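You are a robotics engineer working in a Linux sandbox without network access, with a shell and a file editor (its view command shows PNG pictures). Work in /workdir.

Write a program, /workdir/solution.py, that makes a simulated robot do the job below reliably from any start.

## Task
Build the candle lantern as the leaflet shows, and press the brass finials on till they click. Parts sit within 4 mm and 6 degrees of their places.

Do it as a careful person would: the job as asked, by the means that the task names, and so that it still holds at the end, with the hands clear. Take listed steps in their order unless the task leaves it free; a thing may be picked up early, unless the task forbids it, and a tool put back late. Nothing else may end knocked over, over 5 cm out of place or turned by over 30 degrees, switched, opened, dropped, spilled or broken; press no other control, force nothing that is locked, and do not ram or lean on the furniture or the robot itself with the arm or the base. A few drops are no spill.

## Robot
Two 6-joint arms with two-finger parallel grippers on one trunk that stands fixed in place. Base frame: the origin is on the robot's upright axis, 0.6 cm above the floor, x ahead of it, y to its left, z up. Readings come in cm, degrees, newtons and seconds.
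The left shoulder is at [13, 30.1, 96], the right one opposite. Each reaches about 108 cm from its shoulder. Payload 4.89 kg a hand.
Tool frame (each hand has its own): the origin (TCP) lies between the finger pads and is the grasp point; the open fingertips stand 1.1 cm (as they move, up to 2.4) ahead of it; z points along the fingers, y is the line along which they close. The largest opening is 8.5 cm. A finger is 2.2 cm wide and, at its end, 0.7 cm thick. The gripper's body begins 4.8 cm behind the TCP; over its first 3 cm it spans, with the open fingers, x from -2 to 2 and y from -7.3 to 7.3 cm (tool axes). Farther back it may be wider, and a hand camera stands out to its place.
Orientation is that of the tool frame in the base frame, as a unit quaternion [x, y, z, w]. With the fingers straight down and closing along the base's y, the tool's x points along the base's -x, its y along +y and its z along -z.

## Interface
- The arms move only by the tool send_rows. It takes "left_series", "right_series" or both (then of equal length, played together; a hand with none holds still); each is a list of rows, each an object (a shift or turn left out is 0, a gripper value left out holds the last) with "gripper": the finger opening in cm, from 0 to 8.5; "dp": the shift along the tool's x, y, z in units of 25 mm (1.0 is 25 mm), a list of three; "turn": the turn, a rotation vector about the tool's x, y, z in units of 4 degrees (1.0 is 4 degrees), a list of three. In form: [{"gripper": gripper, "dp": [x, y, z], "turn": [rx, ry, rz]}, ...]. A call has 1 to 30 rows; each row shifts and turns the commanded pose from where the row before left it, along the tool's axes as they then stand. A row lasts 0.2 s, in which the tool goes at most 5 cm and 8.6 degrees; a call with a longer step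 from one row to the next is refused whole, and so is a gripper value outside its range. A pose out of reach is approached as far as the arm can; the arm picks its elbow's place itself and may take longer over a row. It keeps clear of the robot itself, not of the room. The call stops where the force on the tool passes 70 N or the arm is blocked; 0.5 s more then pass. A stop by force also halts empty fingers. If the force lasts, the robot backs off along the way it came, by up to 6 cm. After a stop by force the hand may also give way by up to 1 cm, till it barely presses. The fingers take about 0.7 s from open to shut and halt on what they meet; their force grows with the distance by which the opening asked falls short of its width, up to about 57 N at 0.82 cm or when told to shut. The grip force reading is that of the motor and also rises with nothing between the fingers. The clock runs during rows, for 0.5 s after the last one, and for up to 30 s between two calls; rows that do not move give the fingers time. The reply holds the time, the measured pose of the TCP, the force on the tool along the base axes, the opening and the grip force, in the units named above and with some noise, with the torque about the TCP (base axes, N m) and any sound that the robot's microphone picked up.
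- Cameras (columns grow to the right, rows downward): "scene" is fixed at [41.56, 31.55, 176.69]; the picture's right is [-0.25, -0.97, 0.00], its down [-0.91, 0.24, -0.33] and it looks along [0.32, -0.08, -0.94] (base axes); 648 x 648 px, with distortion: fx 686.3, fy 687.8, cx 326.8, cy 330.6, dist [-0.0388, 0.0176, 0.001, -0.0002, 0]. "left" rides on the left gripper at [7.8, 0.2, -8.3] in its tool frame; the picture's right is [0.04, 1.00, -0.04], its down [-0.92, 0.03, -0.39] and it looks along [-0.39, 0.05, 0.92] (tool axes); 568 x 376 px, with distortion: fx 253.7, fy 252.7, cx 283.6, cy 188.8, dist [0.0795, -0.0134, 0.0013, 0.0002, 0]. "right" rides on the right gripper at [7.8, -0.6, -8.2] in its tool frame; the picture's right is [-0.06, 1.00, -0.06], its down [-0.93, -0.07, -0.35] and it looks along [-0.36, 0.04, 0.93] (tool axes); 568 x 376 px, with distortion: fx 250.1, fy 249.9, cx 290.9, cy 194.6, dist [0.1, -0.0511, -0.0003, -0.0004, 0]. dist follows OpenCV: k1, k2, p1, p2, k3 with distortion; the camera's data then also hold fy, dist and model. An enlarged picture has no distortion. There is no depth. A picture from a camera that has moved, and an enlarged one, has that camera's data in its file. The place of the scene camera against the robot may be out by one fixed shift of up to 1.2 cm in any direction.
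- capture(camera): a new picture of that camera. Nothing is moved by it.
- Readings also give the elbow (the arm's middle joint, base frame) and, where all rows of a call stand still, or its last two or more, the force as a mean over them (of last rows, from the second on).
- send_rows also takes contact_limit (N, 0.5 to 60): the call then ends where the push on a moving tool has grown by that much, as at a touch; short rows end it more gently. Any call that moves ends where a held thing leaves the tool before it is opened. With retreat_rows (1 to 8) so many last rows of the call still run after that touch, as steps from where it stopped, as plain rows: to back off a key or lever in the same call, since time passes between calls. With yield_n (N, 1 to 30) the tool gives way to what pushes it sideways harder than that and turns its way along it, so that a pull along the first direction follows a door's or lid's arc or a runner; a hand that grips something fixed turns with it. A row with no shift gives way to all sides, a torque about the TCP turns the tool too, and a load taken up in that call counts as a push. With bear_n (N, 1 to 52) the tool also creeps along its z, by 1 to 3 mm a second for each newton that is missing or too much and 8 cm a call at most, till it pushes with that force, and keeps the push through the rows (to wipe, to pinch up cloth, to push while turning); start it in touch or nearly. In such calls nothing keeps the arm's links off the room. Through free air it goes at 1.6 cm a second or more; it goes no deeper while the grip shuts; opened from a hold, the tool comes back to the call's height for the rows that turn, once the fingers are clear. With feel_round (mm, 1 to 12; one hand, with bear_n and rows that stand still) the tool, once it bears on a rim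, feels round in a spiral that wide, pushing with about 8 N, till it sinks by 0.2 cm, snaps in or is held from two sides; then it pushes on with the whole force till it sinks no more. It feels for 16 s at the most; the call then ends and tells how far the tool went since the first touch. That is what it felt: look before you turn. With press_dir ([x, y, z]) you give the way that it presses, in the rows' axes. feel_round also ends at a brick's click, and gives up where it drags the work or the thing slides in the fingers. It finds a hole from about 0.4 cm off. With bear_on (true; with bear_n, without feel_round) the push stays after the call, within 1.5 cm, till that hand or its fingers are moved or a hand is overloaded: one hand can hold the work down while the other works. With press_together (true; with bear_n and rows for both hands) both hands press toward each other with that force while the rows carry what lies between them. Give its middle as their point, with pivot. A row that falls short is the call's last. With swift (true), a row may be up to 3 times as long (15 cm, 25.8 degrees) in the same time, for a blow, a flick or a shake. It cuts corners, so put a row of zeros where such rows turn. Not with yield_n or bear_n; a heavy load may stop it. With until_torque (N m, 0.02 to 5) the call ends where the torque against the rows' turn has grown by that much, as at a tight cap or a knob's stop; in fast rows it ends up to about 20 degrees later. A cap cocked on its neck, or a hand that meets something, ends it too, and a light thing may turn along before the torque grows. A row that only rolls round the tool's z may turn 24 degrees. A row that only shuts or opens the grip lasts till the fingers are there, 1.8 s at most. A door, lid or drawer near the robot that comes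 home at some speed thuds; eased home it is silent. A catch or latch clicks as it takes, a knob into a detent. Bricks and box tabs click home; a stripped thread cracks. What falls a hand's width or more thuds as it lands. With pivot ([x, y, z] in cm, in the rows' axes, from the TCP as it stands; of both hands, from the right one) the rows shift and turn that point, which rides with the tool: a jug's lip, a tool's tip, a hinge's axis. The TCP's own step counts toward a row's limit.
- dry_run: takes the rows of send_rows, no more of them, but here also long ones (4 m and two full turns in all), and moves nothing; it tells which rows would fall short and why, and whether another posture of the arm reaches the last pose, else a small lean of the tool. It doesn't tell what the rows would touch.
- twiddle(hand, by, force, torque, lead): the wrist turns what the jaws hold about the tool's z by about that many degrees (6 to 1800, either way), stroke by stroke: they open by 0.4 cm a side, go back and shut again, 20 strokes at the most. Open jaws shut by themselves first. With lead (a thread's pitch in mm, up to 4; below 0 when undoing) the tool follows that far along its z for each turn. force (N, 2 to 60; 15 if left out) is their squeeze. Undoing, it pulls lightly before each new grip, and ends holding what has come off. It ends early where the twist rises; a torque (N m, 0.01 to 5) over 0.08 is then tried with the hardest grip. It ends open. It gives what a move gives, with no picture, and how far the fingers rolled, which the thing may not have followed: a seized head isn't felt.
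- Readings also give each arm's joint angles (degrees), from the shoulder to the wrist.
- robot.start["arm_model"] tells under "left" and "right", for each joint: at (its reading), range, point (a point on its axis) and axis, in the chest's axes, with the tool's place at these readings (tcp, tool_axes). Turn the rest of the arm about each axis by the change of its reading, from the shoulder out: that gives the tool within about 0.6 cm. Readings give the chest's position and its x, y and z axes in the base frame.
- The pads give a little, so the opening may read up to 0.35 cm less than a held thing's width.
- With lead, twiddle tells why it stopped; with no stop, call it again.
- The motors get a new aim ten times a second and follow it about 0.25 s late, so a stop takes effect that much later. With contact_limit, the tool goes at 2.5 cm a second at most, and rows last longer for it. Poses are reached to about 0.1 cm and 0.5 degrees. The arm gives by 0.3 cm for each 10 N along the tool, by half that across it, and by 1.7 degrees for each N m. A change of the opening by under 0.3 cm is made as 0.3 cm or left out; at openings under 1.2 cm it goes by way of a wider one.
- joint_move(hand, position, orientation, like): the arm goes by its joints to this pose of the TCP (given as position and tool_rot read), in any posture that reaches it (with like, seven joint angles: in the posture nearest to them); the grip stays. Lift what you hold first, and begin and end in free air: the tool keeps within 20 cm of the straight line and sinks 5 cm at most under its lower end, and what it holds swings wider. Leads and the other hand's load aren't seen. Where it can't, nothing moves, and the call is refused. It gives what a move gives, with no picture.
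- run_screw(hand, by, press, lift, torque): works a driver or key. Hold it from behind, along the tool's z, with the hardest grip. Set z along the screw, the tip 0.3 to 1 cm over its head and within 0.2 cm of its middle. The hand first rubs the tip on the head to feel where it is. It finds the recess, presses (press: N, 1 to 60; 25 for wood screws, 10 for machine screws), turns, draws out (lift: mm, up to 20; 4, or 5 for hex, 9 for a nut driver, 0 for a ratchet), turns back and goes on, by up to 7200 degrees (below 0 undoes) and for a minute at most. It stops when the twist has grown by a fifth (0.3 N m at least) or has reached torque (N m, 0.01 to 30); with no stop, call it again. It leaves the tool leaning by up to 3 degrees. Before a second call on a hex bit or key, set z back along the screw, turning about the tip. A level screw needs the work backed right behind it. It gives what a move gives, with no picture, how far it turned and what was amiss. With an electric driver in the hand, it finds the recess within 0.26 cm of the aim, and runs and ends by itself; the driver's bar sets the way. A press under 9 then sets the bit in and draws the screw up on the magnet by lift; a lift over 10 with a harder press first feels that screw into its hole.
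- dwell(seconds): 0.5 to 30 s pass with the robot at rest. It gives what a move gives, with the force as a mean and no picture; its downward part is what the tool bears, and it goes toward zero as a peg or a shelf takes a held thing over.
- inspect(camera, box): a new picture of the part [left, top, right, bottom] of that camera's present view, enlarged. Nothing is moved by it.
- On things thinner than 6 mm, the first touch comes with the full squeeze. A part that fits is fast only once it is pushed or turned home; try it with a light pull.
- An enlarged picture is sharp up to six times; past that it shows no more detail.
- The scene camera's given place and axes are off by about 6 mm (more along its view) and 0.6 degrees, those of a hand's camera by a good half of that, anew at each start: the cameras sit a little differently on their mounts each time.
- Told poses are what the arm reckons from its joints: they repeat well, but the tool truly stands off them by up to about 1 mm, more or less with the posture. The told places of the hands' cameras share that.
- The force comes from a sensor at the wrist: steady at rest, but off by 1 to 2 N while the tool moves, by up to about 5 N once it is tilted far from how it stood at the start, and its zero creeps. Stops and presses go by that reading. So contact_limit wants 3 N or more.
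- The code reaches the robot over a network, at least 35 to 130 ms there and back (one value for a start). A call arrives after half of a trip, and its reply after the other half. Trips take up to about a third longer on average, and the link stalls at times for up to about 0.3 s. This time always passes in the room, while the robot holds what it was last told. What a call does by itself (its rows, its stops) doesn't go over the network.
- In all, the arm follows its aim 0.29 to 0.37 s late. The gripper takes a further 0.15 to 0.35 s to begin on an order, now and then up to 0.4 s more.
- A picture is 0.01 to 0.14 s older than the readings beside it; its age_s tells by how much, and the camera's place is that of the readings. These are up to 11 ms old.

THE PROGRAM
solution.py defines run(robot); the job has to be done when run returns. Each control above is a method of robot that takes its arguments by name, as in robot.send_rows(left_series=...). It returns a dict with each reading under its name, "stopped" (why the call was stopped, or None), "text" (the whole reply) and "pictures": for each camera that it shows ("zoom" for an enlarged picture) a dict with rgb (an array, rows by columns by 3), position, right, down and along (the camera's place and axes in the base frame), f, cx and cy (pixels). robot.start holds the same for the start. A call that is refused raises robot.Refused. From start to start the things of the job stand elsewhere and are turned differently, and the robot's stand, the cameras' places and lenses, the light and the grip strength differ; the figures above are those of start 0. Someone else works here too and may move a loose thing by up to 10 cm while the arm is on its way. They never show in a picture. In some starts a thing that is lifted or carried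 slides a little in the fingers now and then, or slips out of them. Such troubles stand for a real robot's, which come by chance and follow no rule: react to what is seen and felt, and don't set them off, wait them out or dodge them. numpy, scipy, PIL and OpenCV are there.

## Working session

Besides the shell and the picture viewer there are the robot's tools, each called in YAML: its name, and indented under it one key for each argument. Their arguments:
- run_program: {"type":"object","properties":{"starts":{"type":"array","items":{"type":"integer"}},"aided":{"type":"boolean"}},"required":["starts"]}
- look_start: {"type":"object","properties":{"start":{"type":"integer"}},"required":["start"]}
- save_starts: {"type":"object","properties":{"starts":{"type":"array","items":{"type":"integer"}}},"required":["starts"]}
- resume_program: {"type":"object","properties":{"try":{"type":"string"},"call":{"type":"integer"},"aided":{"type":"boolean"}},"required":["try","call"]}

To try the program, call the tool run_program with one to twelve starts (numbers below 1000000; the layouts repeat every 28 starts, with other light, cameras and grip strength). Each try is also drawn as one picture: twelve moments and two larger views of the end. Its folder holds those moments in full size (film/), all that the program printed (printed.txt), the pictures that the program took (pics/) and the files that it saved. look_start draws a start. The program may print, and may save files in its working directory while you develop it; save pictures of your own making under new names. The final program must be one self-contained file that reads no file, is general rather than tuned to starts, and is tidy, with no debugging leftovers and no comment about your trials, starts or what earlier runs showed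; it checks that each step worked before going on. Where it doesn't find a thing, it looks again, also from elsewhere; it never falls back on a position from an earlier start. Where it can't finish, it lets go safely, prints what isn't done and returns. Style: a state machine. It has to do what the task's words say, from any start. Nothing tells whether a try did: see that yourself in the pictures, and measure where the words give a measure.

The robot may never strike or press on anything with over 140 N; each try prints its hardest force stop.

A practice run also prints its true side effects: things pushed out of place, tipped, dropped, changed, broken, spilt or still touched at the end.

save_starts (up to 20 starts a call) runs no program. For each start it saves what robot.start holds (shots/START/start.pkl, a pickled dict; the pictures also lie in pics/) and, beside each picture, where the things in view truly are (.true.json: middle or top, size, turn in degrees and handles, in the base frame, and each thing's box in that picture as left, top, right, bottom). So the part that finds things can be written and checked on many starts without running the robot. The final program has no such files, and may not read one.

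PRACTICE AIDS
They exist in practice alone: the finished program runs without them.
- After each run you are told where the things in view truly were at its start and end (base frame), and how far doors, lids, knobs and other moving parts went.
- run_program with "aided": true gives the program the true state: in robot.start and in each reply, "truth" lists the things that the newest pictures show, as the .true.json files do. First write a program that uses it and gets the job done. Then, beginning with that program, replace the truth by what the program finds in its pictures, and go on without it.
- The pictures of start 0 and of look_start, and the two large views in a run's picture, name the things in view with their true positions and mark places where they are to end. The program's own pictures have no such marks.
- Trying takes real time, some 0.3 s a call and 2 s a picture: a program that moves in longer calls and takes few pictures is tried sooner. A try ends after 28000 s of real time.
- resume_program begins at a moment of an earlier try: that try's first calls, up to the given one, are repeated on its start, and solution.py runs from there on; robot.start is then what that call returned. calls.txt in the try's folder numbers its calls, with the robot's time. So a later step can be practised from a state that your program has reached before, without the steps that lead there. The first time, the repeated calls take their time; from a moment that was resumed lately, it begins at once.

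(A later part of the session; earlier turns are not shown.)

```bash
cd /workdir && cat src/30_fit.py src/40_cell.py
```

```text
# ---------------------------------------------------------------- fitting shapes to pictures

# Mean and spread of log red/green, log blue/green and log brightness, all taken against the mat's.
PALETTE = dict(mat=((0.0, 0.0, -0.18), (0.022, 0.035, 0.28)), desk=((0.32, -0.22, -0.42), (0.06, 0.1, 0.25)),
               teal=((-0.92, 0.16, -0.72), (0.3, 0.08, 0.4)), red=((0.82, -0.1, -0.95), (0.17, 0.25, 0.4)),
               wood=((0.215, -0.07, -0.6), (0.045, 0.065, 0.3)), grey=((-0.05, 0.09, -0.05), (0.025, 0.03, 0.3)),
               wax=((-0.04, -0.03, 0.22), (0.04, 0.05, 0.17)), brass=((0.19, -0.6, -0.35), (0.07, 0.15, 0.3)),
               pine=((0.06, -0.19, -0.25), (0.03, 0.05, 0.3)), black=((-0.06, 0.12, -1.2), (0.05, 0.06, 0.3)),
               other=((0.0, 0.0, -0.7), (0.7, 0.7, 1.5)))
COLOURS = list(PALETTE)


def tints(rgb):
    log = np.log(np.asarray(rgb, np.float32) + 6)
    return np.stack([log[..., 0] - log[..., 1], log[..., 2] - log[..., 1], log.mean(-1)], -1)


class View:
    """An enlarged picture with the pose of its camera (x right, y down, z along the view)."""

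    def __init__(self, picture, camera, correction, mat_tint=None):
        self.rgb, self.camera = np.ascontiguousarray(picture["rgb"], np.uint8), camera
        self.f, self.centre = picture["f"], np.array([picture["cx"], picture["cy"]])
        self.told = camera_pose(picture)
        self.T = self.told @ correction
        self.mat_tint = mat_tint
        self.screens = []

    def colours(self):
        """For each colour of the palette, how likely each pixel is to show it."""
        smooth = cv2.GaussianBlur(self.rgb.astype(np.float32), (0, 0), 0.7)
        tint = tints(smooth) - self.mat_tint
        mat = (abs(tint) < (0.015, 0.02, 0.45)).all(-1)
        if mat.mean() > 0.04:
            tint[..., 2] -= np.percentile(tint[mat, 2], 60)
        grain = (2.0 / (smooth[..., 1] + 6)) ** 2
        odds = np.array([-0.5 * sum((tint[..., k] - mean[k]) ** 2 / (spread[k] ** 2 + grain)
                                    + np.log(spread[k] ** 2 + grain) for k in range(3))
                         for mean, spread in PALETTE.values()], np.float32)
        odds = np.exp(0.7 * (odds - odds.max(0)))
        return dict(zip(COLOURS, odds / odds.sum(0)))

    def slopes(self):
        """Colour gradients along the columns and rows, relative to the local brightness."""
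        smooth = cv2.GaussianBlur(self.rgb.astype(np.float32), (0, 0), 0.9)
        level = cv2.GaussianBlur(smooth.mean(2), (0, 0), 5)[..., None] + 25
        return [cv2.Scharr(smooth, cv2.CV_32F, a, 1 - a) / (32 * level) for a in (1, 0)]

    def project(self, points):
        p = (points - self.T[:3, 3]) @ self.T[:3, :3]
        return p[..., :2] / np.maximum(p[..., 2:], 0.1) * self.f + self.centre

    def shows(self, pixels, border=3):
        return ((pixels > border) & (pixels < np.array(self.rgb.shape[1::-1]) - 1 - border)).all(-1)

    def hidden(self, points, things, own=None):
        """Which points lie behind the robot or one of the things."""
        eye, hidden = self.T[:3, 3], np.zeros(len(points), bool)
        rays = unit(points - eye)
        for thing in list(things) + self.screens:
            to = thing.middle - eye
            rows = ~hidden & (to @ to - (rays @ to) ** 2 < (thing.solid.radius + 0.5) ** 2)
            if rows.any():
                back = inv(thing.T)
                hidden[rows] = thing.solid.hides(apply(back, points[rows]), apply(back, eye),
                                                 -0.012 if thing is own else thing.fuzz - 0.012)
        return hidden

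    def draw(self, thing):
        """Yields, for each piece of a thing, its window in the picture, its depth there and its colour."""
        back, size = inv(thing.T) @ self.T, self.rgb.shape[1::-1]
        for k, corners in enumerate(thing.solid.corners):
            pixels = self.project(apply(thing.T, corners))
            (left, top), (right, bottom) = np.clip([pixels.min(0), pixels.max(0) + 2], 0, size).astype(int)
            if left < right and top < bottom:
                v, u = np.mgrid[top:bottom, left:right]
                rays = np.dstack([u - self.centre[0], v - self.centre[1], np.full(u.shape, self.f)]) / self.f
                enter, leave = thing.solid.crossing(k, back[:3, 3], rays @ back[:3, :3].T)
                yield np.s_[top:bottom, left:right], np.where(enter < leave, enter, np.inf), thing.solid.colours[k]

    def screened(self):
        """The pixels that may show the robot."""
        mask = np.zeros(self.rgb.shape[:2], np.uint8)
        for thing in self.screens:
            for corners in thing.solid.corners:
                pixels = self.project(apply(thing.T, corners)).clip(-1e4, 1e4)
                if ((apply(thing.T, corners) - self.T[:3, 3]) @ self.T[:3, 2]).max() > 1:
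                    cv2.fillConvexPoly(mask, cv2.convexHull(pixels.astype(np.int32)), 1)
        return cv2.dilate(mask, np.ones((11, 11))) > 0


def camera_pose(picture):
    u, _, vt = np.linalg.svd(np.column_stack([picture["right"], picture["down"], picture["along"]]))
    return pose(picture["position"], u @ vt)


def sample(image, pixels, outside=0.0, how=cv2.INTER_LINEAR):
    pixels = pixels.astype(np.float32)
    return cv2.remap(image, pixels[..., 0], pixels[..., 1], how, borderValue=(outside,) * 4)


class Play:
    """The freedom of things or views that move as one: shifts and turns of so much in a given frame."""

    def __init__(self, members, shift, turn, frame=None):
        self.members = members
        self.sigma = np.r_[np.broadcast_to(shift, 3), np.radians(np.broadcast_to(turn, 3))]
        self.pivots = [np.eye(4) if frame is None else inv(m.T) @ frame for m in members]
        self.used = np.zeros(6)

    def slope(self, trace):
        """How each edge sample of a trace moves for one sigma of each freedom."""
        total = np.zeros((len(trace.points), 6))
        for member, pivot in zip(self.members, self.pivots):
            if member is trace.thing or member is trace.view:
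                F = member.T @ pivot
                pull = trace.pull @ F[:3, :3] * (1 if member is trace.thing else -1)
                total += np.hstack([pull, np.cross(apply(inv(F), trace.points), pull)])
        return total * self.sigma

    def move(self, step):
        self.used += step
        step = step * self.sigma
        for member, pivot in zip(self.members, self.pivots):
            member.T = member.T @ pivot @ pose(step[:3], from_rotvec(np.degrees(step[3:]))) @ inv(pivot)


class Growth:
    """The freedom of a thing to be larger or smaller."""

    def __init__(self, thing, sigma):
        self.thing, self.sigma, self.used = thing, sigma, np.zeros(1)
        self.factor = 1.0

    def slope(self, trace):
        arms = trace.points - self.thing.T[:3, 3]
        return (trace.pull * arms).sum(1, keepdims=True) * self.sigma * (trace.thing is self.thing)

    def move(self, step):
        self.factor = 1 + step[0] * self.sigma


class Trace:
    """The visible edges of a thing in one view, and the picture's edges that lie near them."""

    STEPS = 30

    def __init__(self, thing, view, scenery, reach, most=300):
        self.thing, self.view = thing, view
        rows = thing.solid.edges
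        rays = unit(apply(inv(thing.T), view.T[:3, 3]) - rows[:, :3])
        one, two = (rays * rows[:, 6:9]).sum(1), (rays * rows[:, 9:12]).sum(1)
        crease = (rows[:, 12] > 0) & (np.minimum(one, two) > 0.12)
        rows = rows[((one * two < 0) | crease) & (abs((rays * rows[:, 3:6]).sum(1)) < 0.985)]
        rows = rows[np.linspace(0, len(rows) - 1, min(len(rows), 2 * most)).astype(int)]
        points = apply(thing.T, rows[:, :3])
        keep = np.flatnonzero(view.shows(view.project(points), 4))
        keep = keep[~view.hidden(points[keep], [thing] + [t for t in scenery if t is not thing], thing)]
        keep = keep[np.linspace(0, len(keep) - 1, min(len(keep), most)).astype(int)]
        self.points = points[keep]
        if len(keep):
            self.search(rows[keep, 3:6] @ thing.T[:3, :3].T, reach)

    def search(self, directions, reach):
        view = self.view
        pixels = view.project(self.points)
        along = unit(view.project(self.points + 0.01 * directions) - pixels)
        across = along[:, ::-1] * (1, -1)
        self.pixel = (self.points - view.T[:3, 3]) @ view.T[:3, 2] / view.f
        self.pull = np.column_stack([across, -(across * (pixels - view.centre)).sum(1) / view.f]) @ view.T[:3, :3].T
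        self.reach = max(reach, 4 * float(self.pixel.mean()))
        self.offsets = np.linspace(-self.reach, self.reach, 2 * self.STEPS + 1)
        grid = pixels[:, None] + (self.offsets / self.pixel[:, None])[..., None] * across[:, None]
        gx, gy = (sum(sample(image, grid + k * along[:, None]) for k in (-2, 0, 2)) / 3 for image in view.slopes)
        profile = (np.linalg.norm(gx * across[:, None, :1] + gy * across[:, None, 1:], axis=2)
                   - 0.7 * np.linalg.norm(gx * along[:, None, :1] + gy * along[:, None, 1:], axis=2))
        before, here, after = profile[:, :-2], profile[:, 1:-1], profile[:, 2:]
        window = 2 * round(3.5 * self.pixel.mean() / self.reach * self.STEPS) + 1
        echo = 0.25 * ndimage.maximum_filter1d(here, window, axis=1)
        peaks = np.where((here >= before) & (here > after) & (here > np.maximum(echo, 0.006)), here, 0)
        nudge = (before - after) / np.minimum(2 * (before - 2 * here + after), -1e-9)
        best = np.argsort(-peaks, axis=1)[:, :5]
        self.found = self.offsets[best + 1] + np.take_along_axis(nudge, best, 1).clip(-1, 1) * self.reach / self.STEPS
        strength = np.take_along_axis(peaks, best, 1)
        self.strength = strength / (strength + 0.04)

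    def match(self, moved, width):
        """For each sample, moved by so much, the likeliest edge's offset and how well it fits."""
        width = np.maximum(width, 0.9 * self.pixel)[:, None]
        score = self.strength * np.exp(-0.5 * ((self.found - moved[:, None]) / width) ** 2)
        best = score.argmax(1)[:, None]
        return np.take_along_axis(self.found, best, 1)[:, 0], np.take_along_axis(score, best, 1)[:, 0]

    def score(self, moved, width):
        """The summed fit of the samples for each column of offsets."""
        width = max(width, float(self.pixel.mean()))
        table = (self.strength[:, None] * np.exp(-0.5 * ((self.found[:, None] - self.offsets[:, None]) / width) ** 2)).max(2)
        table[:, [0, -1]] = 0
        index = np.rint(moved / self.reach * self.STEPS + self.STEPS).clip(0, 2 * self.STEPS).astype(int)
        return np.take_along_axis(table, index, 1).sum(0)


def traces_of(pairs, scenery, reach):
    traces = [Trace(thing, view, scenery, reach) for thing, view in pairs]
    return [t for t in traces if len(t.points) >= 6]


def fit(pairs, plays, scenery, reaches=(0.6, 0.25, 0.15)):
    """Moves things and views within their play till the things' edges lie on those of the pictures.

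    pairs are (thing, view). Reaches of 0.4 cm and more begin with a random search.
    """
    random = np.random.default_rng(0)
    for reach in reaches:
        traces = traces_of(pairs, scenery, reach)
        if not traces:
            return
        slopes = [np.hstack([play.slope(t) for play in plays]) for t in traces]
        used = np.concatenate([play.used for play in plays])
        step = np.zeros(len(used))
        if reach >= 0.4:
            effect = sum(J.T @ J for J in slopes) / sum(len(J) for J in slopes)
            spread = np.linalg.cholesky(np.linalg.inv(np.eye(len(used)) + effect / (0.35 * reach) ** 2))
            elite = step[:, None]
            for size in (1.0, 0.6, 0.35, 0.2, 0.1):
                tries = elite[:, random.integers(elite.shape[1], size=500)]
                tries = np.hstack([elite, tries + size * spread @ random.normal(size=tries.shape)])
                score = sum(t.score(J @ tries, reach * (0.07 + 0.12 * size)) for t, J in zip(traces, slopes))
                elite = tries[:, np.argsort(0.5 * ((tries + used[:, None]) ** 2).sum(0) - score)[:16]]
            step = elite[:, 0]
        for width in np.geomspace(min(reach / 2.5, max(0.1, reach / 8)), 0.035, 6):
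            H, g = np.eye(len(used)), -used
            for t, J in zip(traces, slopes):
                offset, weight = t.match(J @ step, width)
                weight = weight / (0.04 ** 2 + t.pixel ** 2)
                H, g = H + J.T @ (J * weight[:, None]), g + J.T @ (weight * offset)
            step = np.linalg.solve(H, g)
        for play, part in zip(plays, np.split(step, np.cumsum([len(p.used) for p in plays])[:-1])):
            play.move(part)


def edge_support(thing, views, scenery):
    """The share of the thing's visible edges that the pictures show, and how many samples are visible."""
    traces = traces_of([(thing, view) for view in views], scenery, 0.2)
    scores = np.concatenate([t.match(np.zeros(len(t.points)), 0.05)[1] for t in traces] + [[]])
    return float(np.minimum(scores / 0.4, 1).sum() / max(len(scores), 1)), len(scores)


def fitness(thing, views, scenery):
    """The support of a thing's edges, counted for less where few of them are visible."""
    support, count = edge_support(thing, views, scenery)
    return support * count / (count + 7)


# ---------------------------------------------------------------- the workplace: looking and moving in it

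@functools.cache
def link(length, radius, overhang):
    return Solid([(rod(-overhang * EZ, (length + overhang) * EZ, radius), "")], spacing=5)


@functools.cache
def probes(solid):
    """Points about 0.8 cm apart that stand for a solid in tests of clearance."""
    points = np.vstack([solid.edges[solid.edges[:, 12] > 0, :3], solid.skin[:, :3]])
    corners = solid.vertices[np.unique(np.rint(solid.vertices / 0.2), axis=0, return_index=True)[1]]
    return np.vstack([corners, points[np.unique(np.rint(points / 0.8), axis=0, return_index=True)[1]]])


def clearance(points, radii, things, within=1.5):
    """The least distance between some balls and some things, up to within."""
    least = within
    for thing in things:
        near = np.linalg.norm(points - thing.middle, axis=1) - radii < thing.solid.radius + least
        if near.any():
            size = np.broadcast_to(radii, len(points))[near]
            distances = thing.solid.distance(apply(inv(thing.T), points[near]), size + max(least, 0))
            least = min(least, (distances - size).min())
    return float(least)


class Cell:
    """The robot, its cameras and what is known of the things around it."""

    LINK_RADII = (6.5, 6.5, 5.0, 5.5, 5.5)

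    def __init__(self, robot):
        self.robot = robot
        self.arms = {name: Arm(robot, name) for name in HANDS}
        self.lenses = robot.start["pictures"]
        self.mounts = {name: inv(arm.at) @ camera_pose(self.lenses[name]) for name, arm in self.arms.items()}
        self.corrections = {name: np.eye(4) for name in self.lenses}
        self.mat_tints = {}
        self.onlookers = ()    # the cameras that were calibrated from afar
        self.random = np.random.default_rng(0)
        self.kit = Kit()
        self.mat = None        # frame on the mat, under the base as first found; x points to the leaflet
        self.ground = []       # the desk and the mat
        self.fields = []       # distances to the holders and to the clutter on the desk
        self.fixtures = []     # the leaflet and the posts' rack
        self.built = []        # the base and the parts that are in it
        self.loose = []        # the parts still to go in

    @property
    def base(self):
        return self.built[0]

    @property
    def table(self):
        return self.mat[2, 3]

    def things(self, but=None):
        return [t for t in self.fixtures + self.built + self.loose if t is not but]

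    def other(self, arm):
        return self.arms["left" if arm.name == "right" else "right"]

    # -- the robot's own body

    def hand(self, arm):
        """The fingers as they stand, and what they hold."""
        held = [] if arm.load is None else [arm.load.at(arm.at @ arm.load.T)]
        return [Thing(fingers(round(min(arm.width, 8.5), 1)), arm.at, fuzz=0.08)] + held

    def body(self, arm):
        """The arm and its hand as they stand."""
        things = self.hand(arm) + [Thing(link(14, 4.6, 0), arm.at @ pose(-24.5 * EZ)),
                                   Thing(link(3, 2.6, 0), arm.at @ self.mounts[arm.name] @ pose(-4 * EZ))]
        joints = arm.kin.frames(arm.joints)[1]
        for a, b, radius in zip(joints, joints[1:], self.LINK_RADII):
            things.append(Thing(link(round(np.linalg.norm(b - a)), radius, 6), pose(a, turn_onto(EZ, b - a))))
        return things

    def balls(self, arm, T):
        """Balls that cover the arm and the hand camera, from the gripper's body back."""
        points = [apply(T, [-13.5 * EZ, -17 * EZ, -20.5 * EZ, -26 * EZ, (5, 0, -11.3),
                            apply(self.mounts[arm.name], -1.5 * EZ)])]
        radii = [4.4, 4.6, 5.0, 5.5, 1.5, 2.7]
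        joints = arm.kin.frames(arm.kin.joints(T))[1]
        for a, b, radius in zip(joints, joints[1:], self.LINK_RADII):
            points.append(np.linspace(a, b, math.ceil(np.linalg.norm(b - a) / 5) + 1))
            radii += [radius] * len(points[-1])
        return np.vstack(points), np.array(radii)

    def hand_room(self, T, width, things, within=1.5):
        """How far the fingers stay clear of the things and the fields at tool pose T."""
        hand = Thing(fingers(round(width, 1)), T)
        least = self.part_room(hand, things, within)
        near = [apply(t.T, probes(t.solid)) for t in things
                if t.kind in self.kit.solids and np.linalg.norm(t.middle - T[:3, 3]) < t.solid.radius + 9]
        return clearance(np.vstack(near), 0.0, [hand], least) if near else least

    def part_room(self, part, things, within=1.5):
        points = apply(part.T, probes(part.solid))
        return min([clearance(points, 0.0, things, within)] + [f.distance(points).min() for f in self.fields])

    def arm_room(self, arm, T, things, within=1.5):
        """How far the arm and its camera stay clear of the things, the ground and the fields at tool pose T."""
        if not arm.kin.allows(arm.kin.joints(T)):
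            return -np.inf
        centres, radii = self.balls(arm, T)
        return min([clearance(centres, radii + 0.3, things + self.ground, within)]
                   + [(f.distance(centres) - radii).min() for f in self.fields])

    def room(self, arm, T, width, things, load=None, within=1.5):
        """How far the arm, its fingers and its load (a thing in the tool frame) stay clear at tool pose T."""
        least = self.arm_room(arm, T, things, within)
        if least > -np.inf:
            least = self.hand_room(T, width, things + self.ground, least)
            if load is not None:
                least = self.part_room(load.at(T @ load.T), things + self.ground, least)
        return least

    def bulk(self, arm, T, extra=3):
        """The arm with its tool at T, thicker than it is by so much."""
        joints = np.vstack([arm.kin.frames(arm.kin.joints(T))[1], T[:3, 3]])
        return [Thing(link(round(np.linalg.norm(b - a)), radius + extra, 5 + extra), pose(a, turn_onto(EZ, b - a)))
                for a, b, radius in zip(joints, joints[1:], self.LINK_RADII + (8.0,))]

    def obstacles(self, arm, extra=3):
        return self.things() + self.bulk(self.other(arm), self.other(arm).at, extra)

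    # -- moving

    def route(self, arm, A, B, width, things, load=None, snug=0.2):
        """The rows of a free way from A to B: up, across and down. None if there is none."""
        def free(path, least):
            return all(self.room(arm, T, width, things, load, max(least, 0) + 0.1) >= least for T in path)

        tight = [min(self.room(arm, T, width, things, load) - 0.12, snug) for T in (A, B)]
        low, high = sorted((A[2, 3], B[2, 3]))
        heights = [max(low, self.table + 13)] + [max(high, self.table + 13) + rise for rise in (0, 3, 6, 10, 14, 19)]
        for (spare, pull), height in itertools.product(((2, 0), (2, 10), (1, 0), (1, 12), (1, 25)), heights):
            up, down = (arm.climb(T, max(height - T[2, 3], 0)) for T in (A, B))
            if not free([up[-1], down[-1]], spare):
                continue
            across = arm.swing(up[-1], down[-1], pull)
            if (free(across[2::4], spare) and free(thinned([up[-1]] + across, 2.2), spare)
                    and free(up[1:], tight[0]) and free(down[1:], tight[1])):
                legs = (thinned(up, 2.5)[:len(up) - 1], across, thinned(down[::-1], 2.5)[:len(down) - 1])
                return [T for leg in legs for T in leg + leg[-1:]]
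        return None

    def travel(self, arm, T, opening=8.5):
        """Takes the hand to pose T through free air; empty fingers go to the opening once they are clear."""
        for extra, snug in ((3, 0.2), (3, -0.05), (-1, -0.05)):
            path = self.route(arm, arm.aim, T, min(arm.width, opening), self.obstacles(arm, extra), arm.load, snug)
            if path:
                break
        else:
            raise Setback(f"the {arm.name} hand has no free way")
        clear = int(np.argmax([min(P[2, 3], self.table + 22) for P in path]))
        stopped = arm.follow(path + [T], None if arm.load else opening, clear)
        arm.aim = arm.at.copy()
        if stopped:
            raise Setback(stopped)

    def vantage(self, arm, target, distance, direction=EZ, near=None):
        """A free tool pose whose camera sees the target from that far, as nearly as it can from that direction."""
        mount, options = self.mounts[arm.name], []
        outward = heading(target - arm.kin.origin)
        near = arm.joints if near is None else near
        for lean, side, roll in itertools.product((0, 12, 24, 36, 48), (0, -40, 40, -80, 80), range(-120, 121, 30)):
            R = tool_down(outward + roll, lean, outward + side)
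            T = pose(target - R @ apply(mount, distance * EZ), R)
            q = arm.kin.joints(T)
            if arm.kin.allows(q, 6, 24) and (lean or not side):
                options.append((angle_between(-R @ mount[:3, 2], direction) + 0.06 * abs(q - near)[3:].sum(), T))
        for _, T in sorted(options, key=lambda option: option[0]):
            if self.room(arm, T, 8.5, self.things(), within=2.5) >= 2.5:
                return T
        return None

    def watch_poses(self, arm):
        """Where an idle hand can wait: before the desk's edge and to its own side, with the lantern in view."""
        mount, target = self.mounts[arm.name], self.mat[:3, 3] + 8 * EZ
        for distance, aside in itertools.chain(itertools.product((54, 64, 76), (42, 32, 52)),
                                               itertools.product((76, 90, 100), (64, 52, 76))):
            toward = heading(self.mat[:3, 0]) - arm.kin.side * aside
            R = tool_down(toward, 55 + distance / 8 - angle_between(mount[:3, 2], EZ), toward)
            T = pose(target - R @ apply(mount, distance * EZ), R)
            if arm.kin.strain(T) < np.inf:
                yield T

    def park(self, arm, work=()):
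        """Has a hand wait where it is out of the way of the other, which is going to the poses of its work."""
        other = self.other(arm)
        swept = [self.balls(other, T) for W in [other.at, *work]
                 for T in other.climb(W, max(self.table + 30 - W[2, 3], 0))[::4]]
        centres, radii = (np.concatenate(part) for part in zip(*swept))
        places = [T for T in self.watch_poses(arm) if clearance(centres, radii, self.bulk(arm, T), 3) >= 3]
        if not places:
            raise Setback(f"the {arm.name} hand has no place to wait")
        if all(gap(arm.at, T)[0] > 3 for T in places[:6]):
            self.travel(arm, places[0])

    def take_up(self, arm, work):
        """Makes this the working arm."""
        self.park(self.other(arm), work)

    def go(self, arm, T, opening=8.5):
        self.take_up(arm, [T])
        self.travel(arm, T, opening)

    # -- looking

    def look(self, camera, points=None, margin=1.0):
        """An enlarged picture that holds the points with a margin, or all that the camera sees."""
        lens = self.lenses[camera]
        full = np.array(lens["rgb"].shape[1::-1], float)
        low, high = np.zeros(2), full
        if points is not None:
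            T = self.arms[camera].at @ self.mounts[camera] if camera in self.arms else camera_pose(lens)
            p = apply(inv(T @ self.corrections[camera]), points)
            depth = np.maximum(p[:, 2:], 1.0)
            xy = np.vstack([(p[:, :2] - margin) / depth, (p[:, :2] + margin) / depth]).clip(-1.2, 1.2)
            pixels = (xy * lens["f"] + (lens["cx"], lens["cy"])).clip(0, full)
            size = full * np.clip((np.ptp(pixels, axis=0) / full).max(), 1 / 6, 1)
            low = ((pixels.min(0) + pixels.max(0) - size) / 2).clip(0, full - size)
            high = low + size
        reply = self.robot.inspect(camera=camera, box=np.rint([*low, *high]).astype(int).tolist())
        view = View(reply["pictures"]["zoom"], camera, self.corrections[camera], self.mat_tints.get(camera))
        for arm in self.arms.values():
            view.screens += self.hand(arm) if arm.name == camera else self.body(arm)
        LOG.view(self, view)  #DEV
        return view

    def patch(self, x, y, height=8.0):
        """The corners of a space above the mat."""
        return apply(self.mat, block(x, y, (0, height)))


def outline(things):
    return np.vstack([apply(t.T, t.solid.vertices) for t in things])
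```

```bash
cd /workdir && cat src/80_steps.py
```

```text
# ---------------------------------------------------------------- looking at the work

SURVEY_POINTS = ((-4, 52), (-3, 28), (-8, 14), (-10, 0), (-8, -14), (-3, -28), (-4, -52))
FLANK = 44  # farther to the side of the base than this, space that has not been seen counts as taken
SEARCHES = ((0.25, 0.15), (0.5, 0.25, 0.15), (1.2, 0.5, 0.2), (2.5, 1.2, 0.5, 0.2))


def look_at_leaflet(cell, attempt):
    """Views of the space behind the mat; from the second attempt on, a hand also looks from nearer."""
    views = [cell.look("scene", cell.patch((9, 30), (-24, 24), 24), 0)] + [cell.look(hand) for hand in HANDS]
    if attempt:
        arm = cell.arms[HANDS[attempt % 2]]
        direction = cell.mat[:3, :3] @ (-1, 0.1 * attempt * arm.kin.side, 0.8)
        T = cell.vantage(arm, apply(cell.mat, (21, 0, 13)), 45, direction)
        if T is not None:
            cell.go(arm, T)
            views.insert(0, cell.look(arm.name))
            cell.park(arm)
    return views


def look_around(cell, attempt):
    """Views of the mat and of what flanks it, from the hands and the scene camera; each attempt from other sides."""
    views, left, right = [], *cell.arms.values()
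    direction = EZ + 0.5 * (attempt > 0) * rot(EZ, 100 * attempt) @ EX
    for arm, order in ((left, SURVEY_POINTS), (right, SURVEY_POINTS[::-1])):
        for x, y in order:
            point, flank = apply(cell.mat, (x, y, 0)), abs(y) > FLANK
            if min(left, right, key=lambda a: np.linalg.norm(point - a.kin.origin)) is arm:
                T = cell.vantage(arm, point, 46 if flank or attempt % 3 == 2 else 36,
                                 EZ - 0.6 * np.sign(y) * cell.mat[:3, 1] if flank else direction)
                if T is not None:
                    cell.go(arm, T)
                    views.append(cell.look(arm.name))
        cell.park(arm)
    return views + [cell.look("scene", cell.patch((-26, 20), (y - 22, y + 22), 0), 0) for y in (-32, 0, 32)]


def lantern_play(cell, shift=0.4, turn=2.0):
    return Play(cell.built, (shift, shift, 0.05), (0, 0, turn), cell.base.T)


def lantern_support(cell, views, scenery):
    scores = np.array([edge_support(thing, views, scenery) for thing in cell.built])
    return scores[:, 0] @ scores[:, 1] / (scores[:, 1].sum() + 10)


def put_lantern(cell, T):
    change = T @ inv(cell.base.T)
    for thing in cell.built:
        thing.T = change @ thing.T


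def find_lantern(cell, views):
    """Finds what has been built so far, also if it has been moved."""
    before = cell.base.T
    fit(list(itertools.product(cell.built, views)), [lantern_play(cell)], cell.things(), (0.6, 0.25))
    if lantern_support(cell, views, cell.things()) > 0.6:
        return
    put_lantern(cell, before)
    found = Survey(cell, views, cell.fixtures + [t for t in cell.loose if t.kind == "top"]).complete(["base"])
    if not found:
        raise Setback("the lantern is not where it was")
    turn = wrap(heading(found[0].T[:3, 0]) - heading(before[:3, 0]), 90)
    put_lantern(cell, pose(np.r_[found[0].T[:2, 3], before[2, 3]], rot(EZ, turn) @ before[:3, :3]))


def lodged(cell, steps):
    """Parts as they would be had they dropped into one of the next places, or got stuck on the way in."""
    return [Thing(cell.kit.solids[step.kind], shifted(cell.base.T @ step.seat, rise * EZ), step.kind, rest=ANYHOW)
            for step in steps if step.kind == steps[0].kind for rise in np.arange(0, step.lead + 0.5, 0.4)]


def take_stock(cell, steps, attempt):
    """Finds the lantern, the loose parts for these steps, and what stands around them."""
    views = look_around(cell, attempt)
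    find_lantern(cell, views)
    survey = Survey(cell, views, cell.things())
    for part in cell.loose:
        survey.settle(part)
    kept = [part for part in cell.loose if survey.confirms(part)]
    wanted = (collections.Counter([step.kind for step in steps] + ["rack"])
              - collections.Counter(t.kind for t in kept + cell.fixtures))
    inside = survey.likeliest(lodged(cell, steps)) if cell.fields and steps and wanted[steps[0].kind] else []
    found = survey.complete(list((wanted - collections.Counter(t.kind for t in inside)).elements()))
    if not cell.fields:
        survey.adjust(kept + found, cell.onlookers)
        cell.corrections["scene"] = inv(views[-1].told) @ views[-1].T
        cell.ground = [slab(cell, *DESK, (-40, -MAT_THICKNESS)), slab(cell, *measure_mat(survey), (-2, 0))]
    cell.fields = map_surroundings(survey, FLANK + 4 * attempt)
    cell.fixtures += [t for t in found if t.kind == "rack"]
    cell.loose = kept + inside + [t for t in found if t.kind != "rack"]
    LOG.say('stock', len(kept), [(t.kind, apply(inv(cell.mat), t.middle).round(1).tolist(), t.dbg) for t in found], REJ); REJ.clear()  #DEV
    for candle in found:
        if candle.kind == "candle":
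            find_wick(cell, candle)


def wick_evidence(cell, view, candle, end):
    """Above 0 if the view shows a thin stub at the upper end of the candle posed so, below 0 if it shows none."""
    heights = cell.kit.candle_height + np.linspace(0.3, 0.75, 6)
    stub = apply(end, np.outer(heights, EZ))
    stub = stub[view.shows(view.project(stub)) & ~view.hidden(stub, [candle])]
    if len(stub) < 3 or view.hidden(apply(end, turned([(0.6, z) for z in heights], 8)), cell.things(candle)).any():
        return 0.0
    pixels_per_cm = view.f / np.linalg.norm(stub[0] - view.T[:3, 3])
    disc = cv2.getStructuringElement(cv2.MORPH_ELLIPSE, (round(0.4 * pixels_per_cm) | 1,) * 2)
    grey = np.log(cv2.GaussianBlur(view.rgb.mean(2, dtype=np.float32), (0, 0), 1) + 10)
    ridges = cv2.morphologyEx(grey, cv2.MORPH_CLOSE, disc) - cv2.morphologyEx(grey, cv2.MORPH_OPEN, disc)
    contrast = np.median(sample(cv2.dilate(ridges, disc), view.project(stub)[None]))
    LOG.say('wick', view.camera, contrast)  #DEV
    return float(np.clip(contrast - 0.06, -0.03, 0.2))


def find_wick(cell, candle):
    """Turns the candle's pose end for end if the wick is not at its upper end."""
    ends = candle.T, candle.T @ pose(cell.kit.candle_height * EZ, rot(EY, 180))
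    arm = min(cell.arms.values(), key=lambda a: np.linalg.norm(candle.middle - a.kin.origin))

    def views():
        yield cell.look("scene", outline([candle]), 1.5)
        for aside in (0.3 * unit(arm.kin.origin - candle.middle), 0.5 * ends[0][:3, 2], 0.5 * ends[1][:3, 2]):
            T = cell.vantage(arm, candle.middle, 32, EZ + aside)
            if T is not None:
                cell.go(arm, T)
                yield cell.look(arm.name, outline([candle]), 1.5)

    lead = 0.03 * candle.T[2, 2]  # it is unlikely to stand on its wick
    for view in views():
        lead += wick_evidence(cell, view, candle, ends[0]) - wick_evidence(cell, view, candle, ends[1])
        if abs(lead) > 0.05:
            break
    candle.T = ends[0] if lead >= 0 else ends[1]


def without_spin(part, before):
    """A round part's pose, turned about its own axis no more than the pose before."""
    if part.kind not in ROUND:
        return part.T
    return pose(part.T[:3, 3], turn_onto(before[:3, 2], part.T[:3, 2]) @ before[:3, :3])


def refit(part, play, views, scenery, searches):
    """Fits a part where it is expected; wider searches follow while the fit is not good. Returns its support."""
    expected, best, pose_of_best = part.T, -1.0, None
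    for reaches in searches:
        part.T = expected
        fit([(part, view) for view in views], [play()], scenery, reaches)
        support = fitness(part, views, scenery)
        LOG.say('  refit', part.kind, reaches[0], *[edge_support(part, [v], scenery) for v in views], sixD(inv(expected) @ without_spin(part, expected)))  #DEV
        if support > best + 0.04:
            best, pose_of_best = support, without_spin(part, expected)
        if best > 0.78:
            break
    part.T = pose_of_best
    return best


def sight_part(cell, arm, part):
    """Measures a loose part with the camera of the hand that is about to pick it."""
    survey = Survey(cell, [cell.look(arm.name, outline([part]), 1.5)], cell.things(but=part))
    seen, other = part.at(part.T), part.at(part.T)
    support = refit(seen, lambda: resting_play(seen), survey.views, survey.known, SEARCHES[:3])
    if support < 0.86 and survey.colour_support(seen) > 0 and (better := survey.settle(other) - 0.05) > support:
        support, seen = better, other
    LOG.say('  colour', support, survey.colour_support(seen))  #DEV
    if support < 0.85 and support + 0.3 * survey.colour_support(seen) < 0.8:
        raise Setback(f"the {NAMES[part.kind]} is not where it was")
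    part.T, part.rest = without_spin(seen, part.T), seen.rest


def sight_lantern(cell, arm, extra, lantern):
    """Views from both hands of the lantern (if given) and one more thing; all is placed as this hand sees it."""
    marks = Thing(pads(round(arm.width, 2)), arm.at)
    views = [cell.look(hand.name, outline([extra, marks] + lantern), 1.5) for hand in (arm, cell.other(arm))]
    for view in views:
        view.screens = [Thing(t.solid, t.T, fuzz=-0.03) for t in view.screens if not t.kind]
    plays = [Play(views[1:], 0.2, 0.03)] + ([lantern_play(cell)] if lantern else [])
    scenery = cell.things() + [extra]
    for reaches in SEARCHES[1:]:
        fit(list(itertools.product(lantern or [marks], views)), plays, scenery, reaches)
        LOG.say('  lantern', *[float(lantern_support(cell, [v], scenery)) for v in views], 'pads', *[edge_support(marks, [v], scenery) for v in views], *[(p.used * p.sigma)[[0, 1, 2, 5]] * (1, 1, 1, 57) for p in plays])  #DEV
        if not lantern or lantern_support(cell, views, scenery) > 0.6:
            return views
    raise Setback("the lantern is not where it was")


def sight_load(cell, arm, at_lantern):
    """Measures how the part sits in the fingers."""
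    load = arm.load
    held = load.at(arm.at @ load.T)
    views = sight_lantern(cell, arm, held, cell.built if at_lantern else [])
    contact = arm.at @ pose((fingertip(arm.width) - 0.7) * EZ)
    turn = (3 if load.kind in ROUND + ("top",) else 0.7, 6, 1.5)
    if refit(held, lambda: Play([held], (0.4, 0.08, 0.4), turn, contact), views, cell.things(), SEARCHES) < 0.5:
        raise Setback(f"the {NAMES[load.kind]} is not seen in the fingers")
    load.T = inv(arm.at) @ held.T


def sight_seated(cell, arm, step):
    """The part of a step as it is seen on the lantern; if it does not show from here, the hand looks from elsewhere."""
    part = Thing(cell.kit.solids[step.kind], cell.base.T @ step.seat, step.kind, rest=ANYHOW)
    for direction in (None, (-0.5, 0.4, 1), (-0.5, -0.4, 1)):
        if direction and (T := cell.vantage(arm, part.middle, 30, cell.base.T[:3, :3] @ direction)) is not None:
            cell.go(arm, T)
        views = sight_lantern(cell, arm, part, cell.built)
        part.T = cell.base.T @ step.seat
        if refit(part, lambda: Play([part], (0.12, 0.12, 0.6), 2), views, cell.things(), SEARCHES[:3]) > 0.67:
            return part
    raise Setback(f"the {NAMES[step.kind]} is not seen in its place")


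def is_seated(part, seat):
    return any(alike(seat @ turn, without_spin(part, seat), 0.35, 5) for turn in symmetries(part.kind))


# ---------------------------------------------------------------- handling the parts

TOUCH, HARDEST_PRESS = 6.0, 55.0  # N


def creep(arm, T, step=0.45, limit=TOUCH):
    """Goes straight to T, slowly and only as far as the first touch. Returns how far short of T that came."""
    touched = arm.follow(line(arm.aim, T, step, 3) + [T], contact_limit=limit)
    return gap(arm.at, T)[0] if touched else 0.0


def glide(arm, T, step=1.2):
    stopped = arm.follow(line(arm.aim, T, step, 4) + [T])
    if stopped:
        raise Setback(stopped)


def close_on(arm, T, grip, part):
    """Goes in from the standoff and shuts the fingers on a part."""
    glide(arm, standoff(T, grip))
    if creep(arm, T) > 0.25:
        glide(arm, standoff(T, grip))
        raise Setback(f"the fingers touched something on their way to the {NAMES[part.kind]}")
    opening = arm.opening
    if abs(arm.grip(grip.width - 0.55 if part.kind == "candle" else max(grip.width - 0.9, 0)) + 0.08 - grip.width) > 0.3:
        arm.grip(opening)
        glide(arm, standoff(T, grip))
        raise Setback(f"the fingers did not close on the {NAMES[part.kind]}")


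def let_go(arm, grip, opening):
    arm.grip(opening)
    glide(arm, arm.kin.nearest(standoff(arm.aim, grip)), 1.0)


def lift_clear(cell, arm):
    """Feels its way straight up, till the hand is above all parts."""
    arm.aim = arm.at.copy()
    rise = cell.table + 22 - arm.at[2, 3]
    if rise > 0.5:
        arm.follow(arm.climb(arm.aim, rise)[1:], contact_limit=2.5 * TOUCH)


def set_down(cell, arm):
    """Lowers the load onto a bare place of the mat till it touches, however it sits in the fingers, and lets go."""
    load, things = arm.load, cell.obstacles(arm)
    turns = [arm.at[:3, :3]] + [tool_down(yaw) for yaw in range(0, 360, 45)]
    for place, R in itertools.product(bare_places(cell, load.kind), turns):
        T = resting(load.solid, R @ load.T[:3, :3], place + 5 * EZ) @ inv(load.T)
        if (cell.room(arm, shifted(T, -5 * EZ), arm.width, things) > -0.3
                and cell.route(arm, arm.aim, T, arm.width, things, load)):
            cell.travel(arm, T)
            break
    creep(arm, shifted(arm.aim, (cell.table - arm.aim[2, 3]) * EZ))
    arm.load = None
    arm.grip(arm.width + 2)
    lift_clear(cell, arm)


def press_pose(cell, finial, whim):
    """An arm and a tool pose in which the shut fingertips just touch a finial's crown, as upright as can be."""
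    crown, options = apply(finial.T, cell.kit.finial_height * EZ), []
    for arm in cell.arms.values():
        outward = heading(crown - arm.kin.origin)
        for lean, side, roll in itertools.product(range(0, 41, 5), (0, -25, 25), (0, 90, -90, 180)):
            R = tool_down(outward + side + roll, lean, outward + side)
            edge = -unit(R[2] * (1, 1, 0)) * (PAD_HALF - 0.1, PAD_THICK - 0.1, 0) * min(lean / 15, 1)
            T = pose(crown - R @ (edge + fingertip(0) * EZ), R)
            strain = arm.kin.strain(np.array([T, shifted(T, 2.5 * EZ)])).max()
            options.append((strain + lean + 0.1 * gap(arm.at, T)[0] + whim * cell.random.random(), arm, T))
    for cost, arm, T in sorted(options, key=lambda option: option[0]):
        if cost < np.inf and cell.room(arm, shifted(T, -0.5 * EZ), 0, cell.things(but=finial)) > 0.3:
            return arm, T
    raise Setback("no hand can press this finial")


def press_home(arm, T):
    """Pushes straight down from above T, harder and harder till it clicks. Returns whether it did."""
    above = shifted(T, 1.0 * EZ)
    glide(arm, above)
    arm.follow([above] * 2)
    zero, clicks = arm.force, arm.clicks
    way = unit(-EZ - 0.5 * T[2, 2] * T[:3, 2])  # the arm gives most along the tool
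    creep(arm, shifted(T, -1.2 * EZ), 0.3)
    for _ in range(14):
        push = arm.force - zero
        LOG.say('press', push, arm.at[:3, 3] - T[:3, 3])  #DEV
        if arm.clicks > clicks or push[2] > HARDEST_PRESS or gap(arm.at, T)[0] > 0.7:
            break
        deeper = shifted(arm.aim, 0.35 * way + 0.01 * push * (1, 1, 0))
        arm.follow(line(arm.aim, deeper, 0.2) + [deeper] * 2, contact_limit=4 * TOUCH)
    glide(arm, arm.kin.nearest(shifted(T, 2.5 * EZ)))
    return arm.clicks > clicks
```

```bash
cd /workdir && cat src/90_job.py
```

```text
# ---------------------------------------------------------------- the job

class State(enum.Enum):
    """Each state is carried out by the method of Job with its name, which returns the next state."""
    CALIBRATE = enum.auto()
    READ_LEAFLET = enum.auto()
    SURVEY = enum.auto()
    PREPARE = enum.auto()
    PLAN = enum.auto()
    PICK = enum.auto()
    SLIDE = enum.auto()
    CARRY = enum.auto()
    PUT = enum.auto()
    CHECK = enum.auto()
    PRESS = enum.auto()
    RECOVER = enum.auto()
    REPLAN = enum.auto()
    SET_DOWN = enum.auto()
    FINISH = enum.auto()
    END = enum.auto()


class Job:
    """The state machine that builds the lantern."""

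    PATIENCE = 6  # setbacks in a row
    MOVES = 30    # moves planned without a part going in
    PRESSES = 3   # tries to make one finial click

    def __init__(self, robot):
        self.cell = Cell(robot)
        self.todo = None       # the leaflet's steps that are left
        self.unclicked = {}    # the finials that sit loose on their pegs, and how often each was pressed
        self.pick_hold = self.put_hold = None
        self.step = None       # the step that the present move completes, if it does
        self.set_aside = []
        self.setbacks = 0      # since a part last went in
        self.moves = 0         # likewise
        self.misses = 0        # since the last pick

    def run(self):
        state = State.CALIBRATE
        while state is not State.END:
            LOG.say(state.name, 'cpu', round(time.process_time()))  #DEV
            try:
                state = getattr(self, state.name.lower())()
            except Setback as setback:
                print(LOG.n, end=' '); LOG.say('SETBACK', setback)  #DEV
                print(f"{state.name.lower()}: {setback}")
                self.setbacks += 1
                state = State.RECOVER if self.setbacks <= self.PATIENCE else State.FINISH

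    @property
    def arm(self):
        return self.put_hold.arm

    @property
    def holding(self):
        return any(arm.load for arm in self.cell.arms.values())

    @property
    def next_steps(self):
        return [step for step in self.todo if step.kind == self.todo[0].kind]

    @property
    def whim(self):
        """After a setback, some chance enters the choice of grips, so that a bad one is not tried over and over."""
        return 8.0 * max(self.setbacks - 1, 0)

    def calibrate(self):
        cell = self.cell
        first_sight(cell)
        arm = calibrate(cell, self.setbacks)
        cell.park(arm)
        onlookers = ("scene", cell.other(arm).name)
        for camera in onlookers:
            if not calibrate_onlooker(cell, camera):
                raise Setback(f"the {camera} camera does not show the base")
        cell.onlookers, self.setbacks = onlookers, 0
        return State.READ_LEAFLET

    def read_leaflet(self):
        cell = self.cell
        views = look_at_leaflet(cell, self.setbacks)
        leaflet = find_leaflet(cell, views)
        tiers = leaflet and (read_tiers(leaflet, views[:1]) or read_tiers(leaflet, views))
        if not tiers:
            raise Setback("the leaflet could not be read")
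        cell.fixtures = [leaflet]
        self.todo, self.setbacks = leaflet_steps(cell.kit, tiers), 0
        return State.SURVEY

    def survey(self):
        take_stock(self.cell, self.todo, self.setbacks)
        self.tick_off()
        return State.PREPARE

    def tick_off(self):
        """Counts a loose part as built in if it sits in one of the next places. Returns whether one does."""
        cell = self.cell
        for step, part in itertools.product(self.next_steps, cell.loose):
            if part.kind == step.kind and is_seated(part, cell.base.T @ step.seat):
                part.T = cell.base.T @ step.seat
                cell.loose.remove(part)
                cell.built.append(part)
                if part.kind == "finial":
                    self.unclicked[part] = 0
                self.todo = [other for other in self.todo if other is not step]
                self.setbacks = self.moves = 0
                return True
        return False

    def prepare(self):
        """Before the first post goes in: draws the base within reach, and clears the parts that it would hem in."""
        cell = self.cell
        if len(cell.built) > 1:
            return State.PLAN
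        place, in_way = base_place(cell, self.todo)
        for part in itertools.chain(in_way, hemmed_in(cell, place, self.todo)):
            if self.set_aside.count(part) < 3 and self.begin(move_aside(cell, part)):
                self.set_aside.append(part)
                return State.PICK
        if place is not cell.base.T and not in_way:
            here = Spot(cell.base.T, 0.0, part=cell.base)
            if self.begin(Planner(cell, "base", [here], [Spot(place, 0.0)], whim=self.whim).first_move()):
                return State.PICK
        return State.PLAN

    def begin(self, move, step=None, goal=None):
        if self.moves >= self.MOVES:
            raise Setback("too many moves have led nowhere")
        if move is not None:
            self.moves += 1
            self.pick_hold, self.put_hold = move[0], move[-1]
            self.step = step if self.put_hold.spot is goal else None
            LOG.say('move', self.arm.name, move[0].spot.part and move[0].spot.part.kind, self.step and self.step.kind, *[(angle_between(h.T[:3, 2], -EZ), h.opening - h.grip.width) for h in move], *[self.arm.kin.joints(h.T).round() for h in move], sixD(move[0].grip.T))  #DEV
        return move is not None

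    def begin_step(self, starts, held=None):
        """Looks for a way to bring a part to one of the next places."""
        for step in self.next_steps[:2 + self.setbacks]:
            goal = seat_of(self.cell.base.T, step)
            if self.begin(Planner(self.cell, step.kind, starts, [goal], held, self.whim).first_move(), step, goal):
                return True
        return False

    def plan(self):
        """Plans the next move toward the leaflet's next step; a part that is in the way is dealt with first."""
        cell = self.cell
        if any(count < self.PRESSES for count in self.unclicked.values()):
            return State.PRESS
        if not self.todo:
            return State.FINISH
        kind = self.todo[0].kind
        strays = [part for part in cell.loose if lies_on_base(cell, part)]
        parts = [part for part in strays or cell.loose if part.kind == kind]
        if not parts and not strays:
            raise Setback(f"no {NAMES[kind]} is to be seen")
        if parts and self.begin_step([spot_of(cell, part) for part in parts]):
            return State.PICK

        def nearness(other):
            return min(np.linalg.norm(other.middle - part.middle) for part in parts + strays)

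        for other in sorted(cell.loose, key=nearness):
            if (nearness(other) < 11 and other not in parts and self.set_aside.count(other) < 3
                    and self.begin(move_aside(cell, other, self.whim))):
                self.set_aside.append(other)
                return State.PICK
        raise Setback(f"there is no way to bring a {NAMES[kind]} to its place")

    def pick(self):
        """Measures the part from close by, grips it and lifts it free."""
        cell, (arm, spot, grip, T, opening) = self.cell, self.pick_hold
        part, before = spot.part, spot.part.T
        cell.take_up(arm, [T, self.put_hold.T])
        cell.travel(arm, standoff(T, grip), opening)
        sight_part(cell, arm, part)
        T = part.T @ inv(before) @ T
        if not alike(T, self.pick_hold.T, 0.3, 4):
            return State.PREPARE
        close_on(arm, T, grip, part)
        if part is cell.base:
            return State.SLIDE
        cell.loose.remove(part)
        part.T = inv(arm.at) @ T @ inv(grip.T)
        arm.load, self.misses = part, 0
        glide(arm, shifted(T, spot.lead * EZ), 0.8)
        return State.CARRY

    def slide(self):
        """Draws the bare base over the mat."""
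        arm, grip, start = self.arm, self.put_hold.grip, self.arm.at
        try:
            creep(arm, shifted(self.put_hold.T, (arm.aim[2, 3] - self.put_hold.T[2, 3]) * EZ), limit=2 * TOUCH)
        finally:
            put_lantern(self.cell, arm.at @ inv(start) @ self.cell.base.T)
            let_go(arm, grip, self.put_hold.opening)
        sight_part(self.cell, arm, self.cell.base)
        return State.PLAN

    def target(self):
        """The tool pose that puts the load, as it sits in the fingers, at its spot."""
        arm, spot, grip, T, _ = self.put_hold
        now = seat_of(self.cell.base.T, self.step).T if self.step else spot.T
        return now @ inv(spot.T) @ T @ inv(grip.T) @ inv(arm.load.T)

    def carry(self):
        """Brings the load over its spot and measures it there."""
        cell, arm, lead = self.cell, self.arm, self.put_hold.spot.lead
        for _ in range(3):
            before = self.target()
            cell.travel(arm, arm.kin.nearest(shifted(before, (lead + 2) * EZ)))
            sight_load(cell, arm, self.step is not None)
            if not alike(self.put_hold.T, self.target(), 1.5, 8):
                return State.REPLAN
            if alike(before, self.target(), 0.6, 5):
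                return State.PUT
        raise Setback(f"the {NAMES[arm.load.kind]} keeps sliding in the fingers")

    def put(self):
        """Lowers the load into its place, or onto the mat, and lets go."""
        cell, (arm, spot, grip, _, opening) = self.cell, self.put_hold
        part, T = arm.load, self.target()
        entry = shifted(T, spot.lead * EZ)
        glide(arm, entry)
        if creep(arm, shifted(T, -0.05 * EZ)) > 0.4 and self.step:
            creep(arm, shifted(T, -0.05 * EZ), 0.3, 2.5 * TOUCH)
        LOG.say('put', arm.at[:3, 3] - T[:3, 3], gap(arm.at, T))  #DEV
        if arm.at[2, 3] - T[2, 3] > 0.55:
            glide(arm, entry)
            raise Setback(f"the {NAMES[part.kind]} did not go in")
        part.T, arm.load = arm.at @ part.T, None
        let_go(arm, grip, opening)
        if self.step:
            return State.CHECK
        part.T, part.rest = self.put_hold.T @ inv(grip.T), UPRIGHT
        cell.loose.append(part)
        return State.SURVEY if self.misses else State.PREPARE

    def check(self):
        """Looks whether the part sits in its place; if not, it counts as loose again."""
        self.cell.loose.append(sight_seated(self.cell, self.arm, self.step))
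        if not self.tick_off():
            raise Setback(f"the {NAMES[self.step.kind]} does not sit right")
        return State.PLAN

    def press(self):
        """Presses a finial home with the shut fingertips."""
        cell = self.cell
        finial = min(self.unclicked, key=self.unclicked.get)
        arm, T = press_pose(cell, finial, 10.0 * self.unclicked[finial])
        self.unclicked[finial] += 1
        LOG.say('presser', arm.name, angle_between(T[:3, 2], -EZ), arm.kin.joints(T).round())  #DEV
        before = finial.middle
        cell.go(arm, shifted(T, 2.5 * EZ), 0)
        sight_lantern(cell, arm, finial, cell.built)
        if not press_home(arm, shifted(T, finial.middle - before)):
            raise Setback("the finial did not click")
        del self.unclicked[finial]
        return State.PLAN

    def recover(self):
        """Goes back as far as the setback calls for."""
        cell = self.cell
        if not cell.onlookers:
            return State.CALIBRATE
        if self.todo is None:
            return State.READ_LEAFLET
        self.misses += 1
        if self.holding and self.misses == 1:
            find_lantern(cell, [cell.look(camera, cell.patch((-20, 14), (-20, 20))) for camera in cell.lenses])
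            return State.CARRY
        for arm in cell.arms.values():
            lift_clear(cell, arm)
        if self.holding:
            return State.REPLAN if self.misses == 2 else State.SET_DOWN
        return State.SURVEY

    def replan(self):
        """Plans anew from the grip as it is now: to the part's place or, after setbacks, back onto the mat."""
        load = self.arm.load
        held = self.arm, grip_at(load.solid, inv(load.T), self.put_hold.grip.width)
        onward = self.misses < 2 and load.kind == self.todo[0].kind and self.begin_step([], held)
        if onward or self.begin(move_aside(self.cell, load, self.whim, held)):
            self.cell.take_up(self.arm, [self.put_hold.T])
            return State.CARRY
        return State.SET_DOWN

    def set_down(self):
        set_down(self.cell, self.arm)
        return State.SURVEY

    def finish(self):
        """Lets go of what is held, takes the hands clear and tells what is not done."""
        cell = self.cell
        for arm in sorted(cell.arms.values(), key=lambda a: gap(a.at, cell.mat)[0]) if cell.built else ():
            with contextlib.suppress(Setback):
                if arm.load:
                    lift_clear(cell, arm)
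                    set_down(cell, arm)
            with contextlib.suppress(Setback):
                lift_clear(cell, arm)
                cell.park(arm)
        if self.todo is None:
            print("Not done: no part of the lantern has been put in.")
            return State.END
        counts = collections.Counter(step.kind for step in self.todo)
        left = [f"{count} x {NAMES[kind]} not put in" for kind, count in counts.items()]
        left += [f"{len(self.unclicked)} x finial not heard to click"] * bool(self.unclicked)
        print(f"Not done: {', '.join(left)}." if left else "The lantern is built, and all four finials clicked.")
        print('t', round(LOG.t), 'n', LOG.n, 'cpu', round(time.process_time()))  #DEV
        return State.END


def run(robot):
    job = Job(robot)  #DEV
    try: return job.run()  #DEV
    except Exception: return traceback.print_exc(file=sys.stdout)  #DEV
    finally: LOG.save(job.cell)  #DEV
    Job(robot).run()
```

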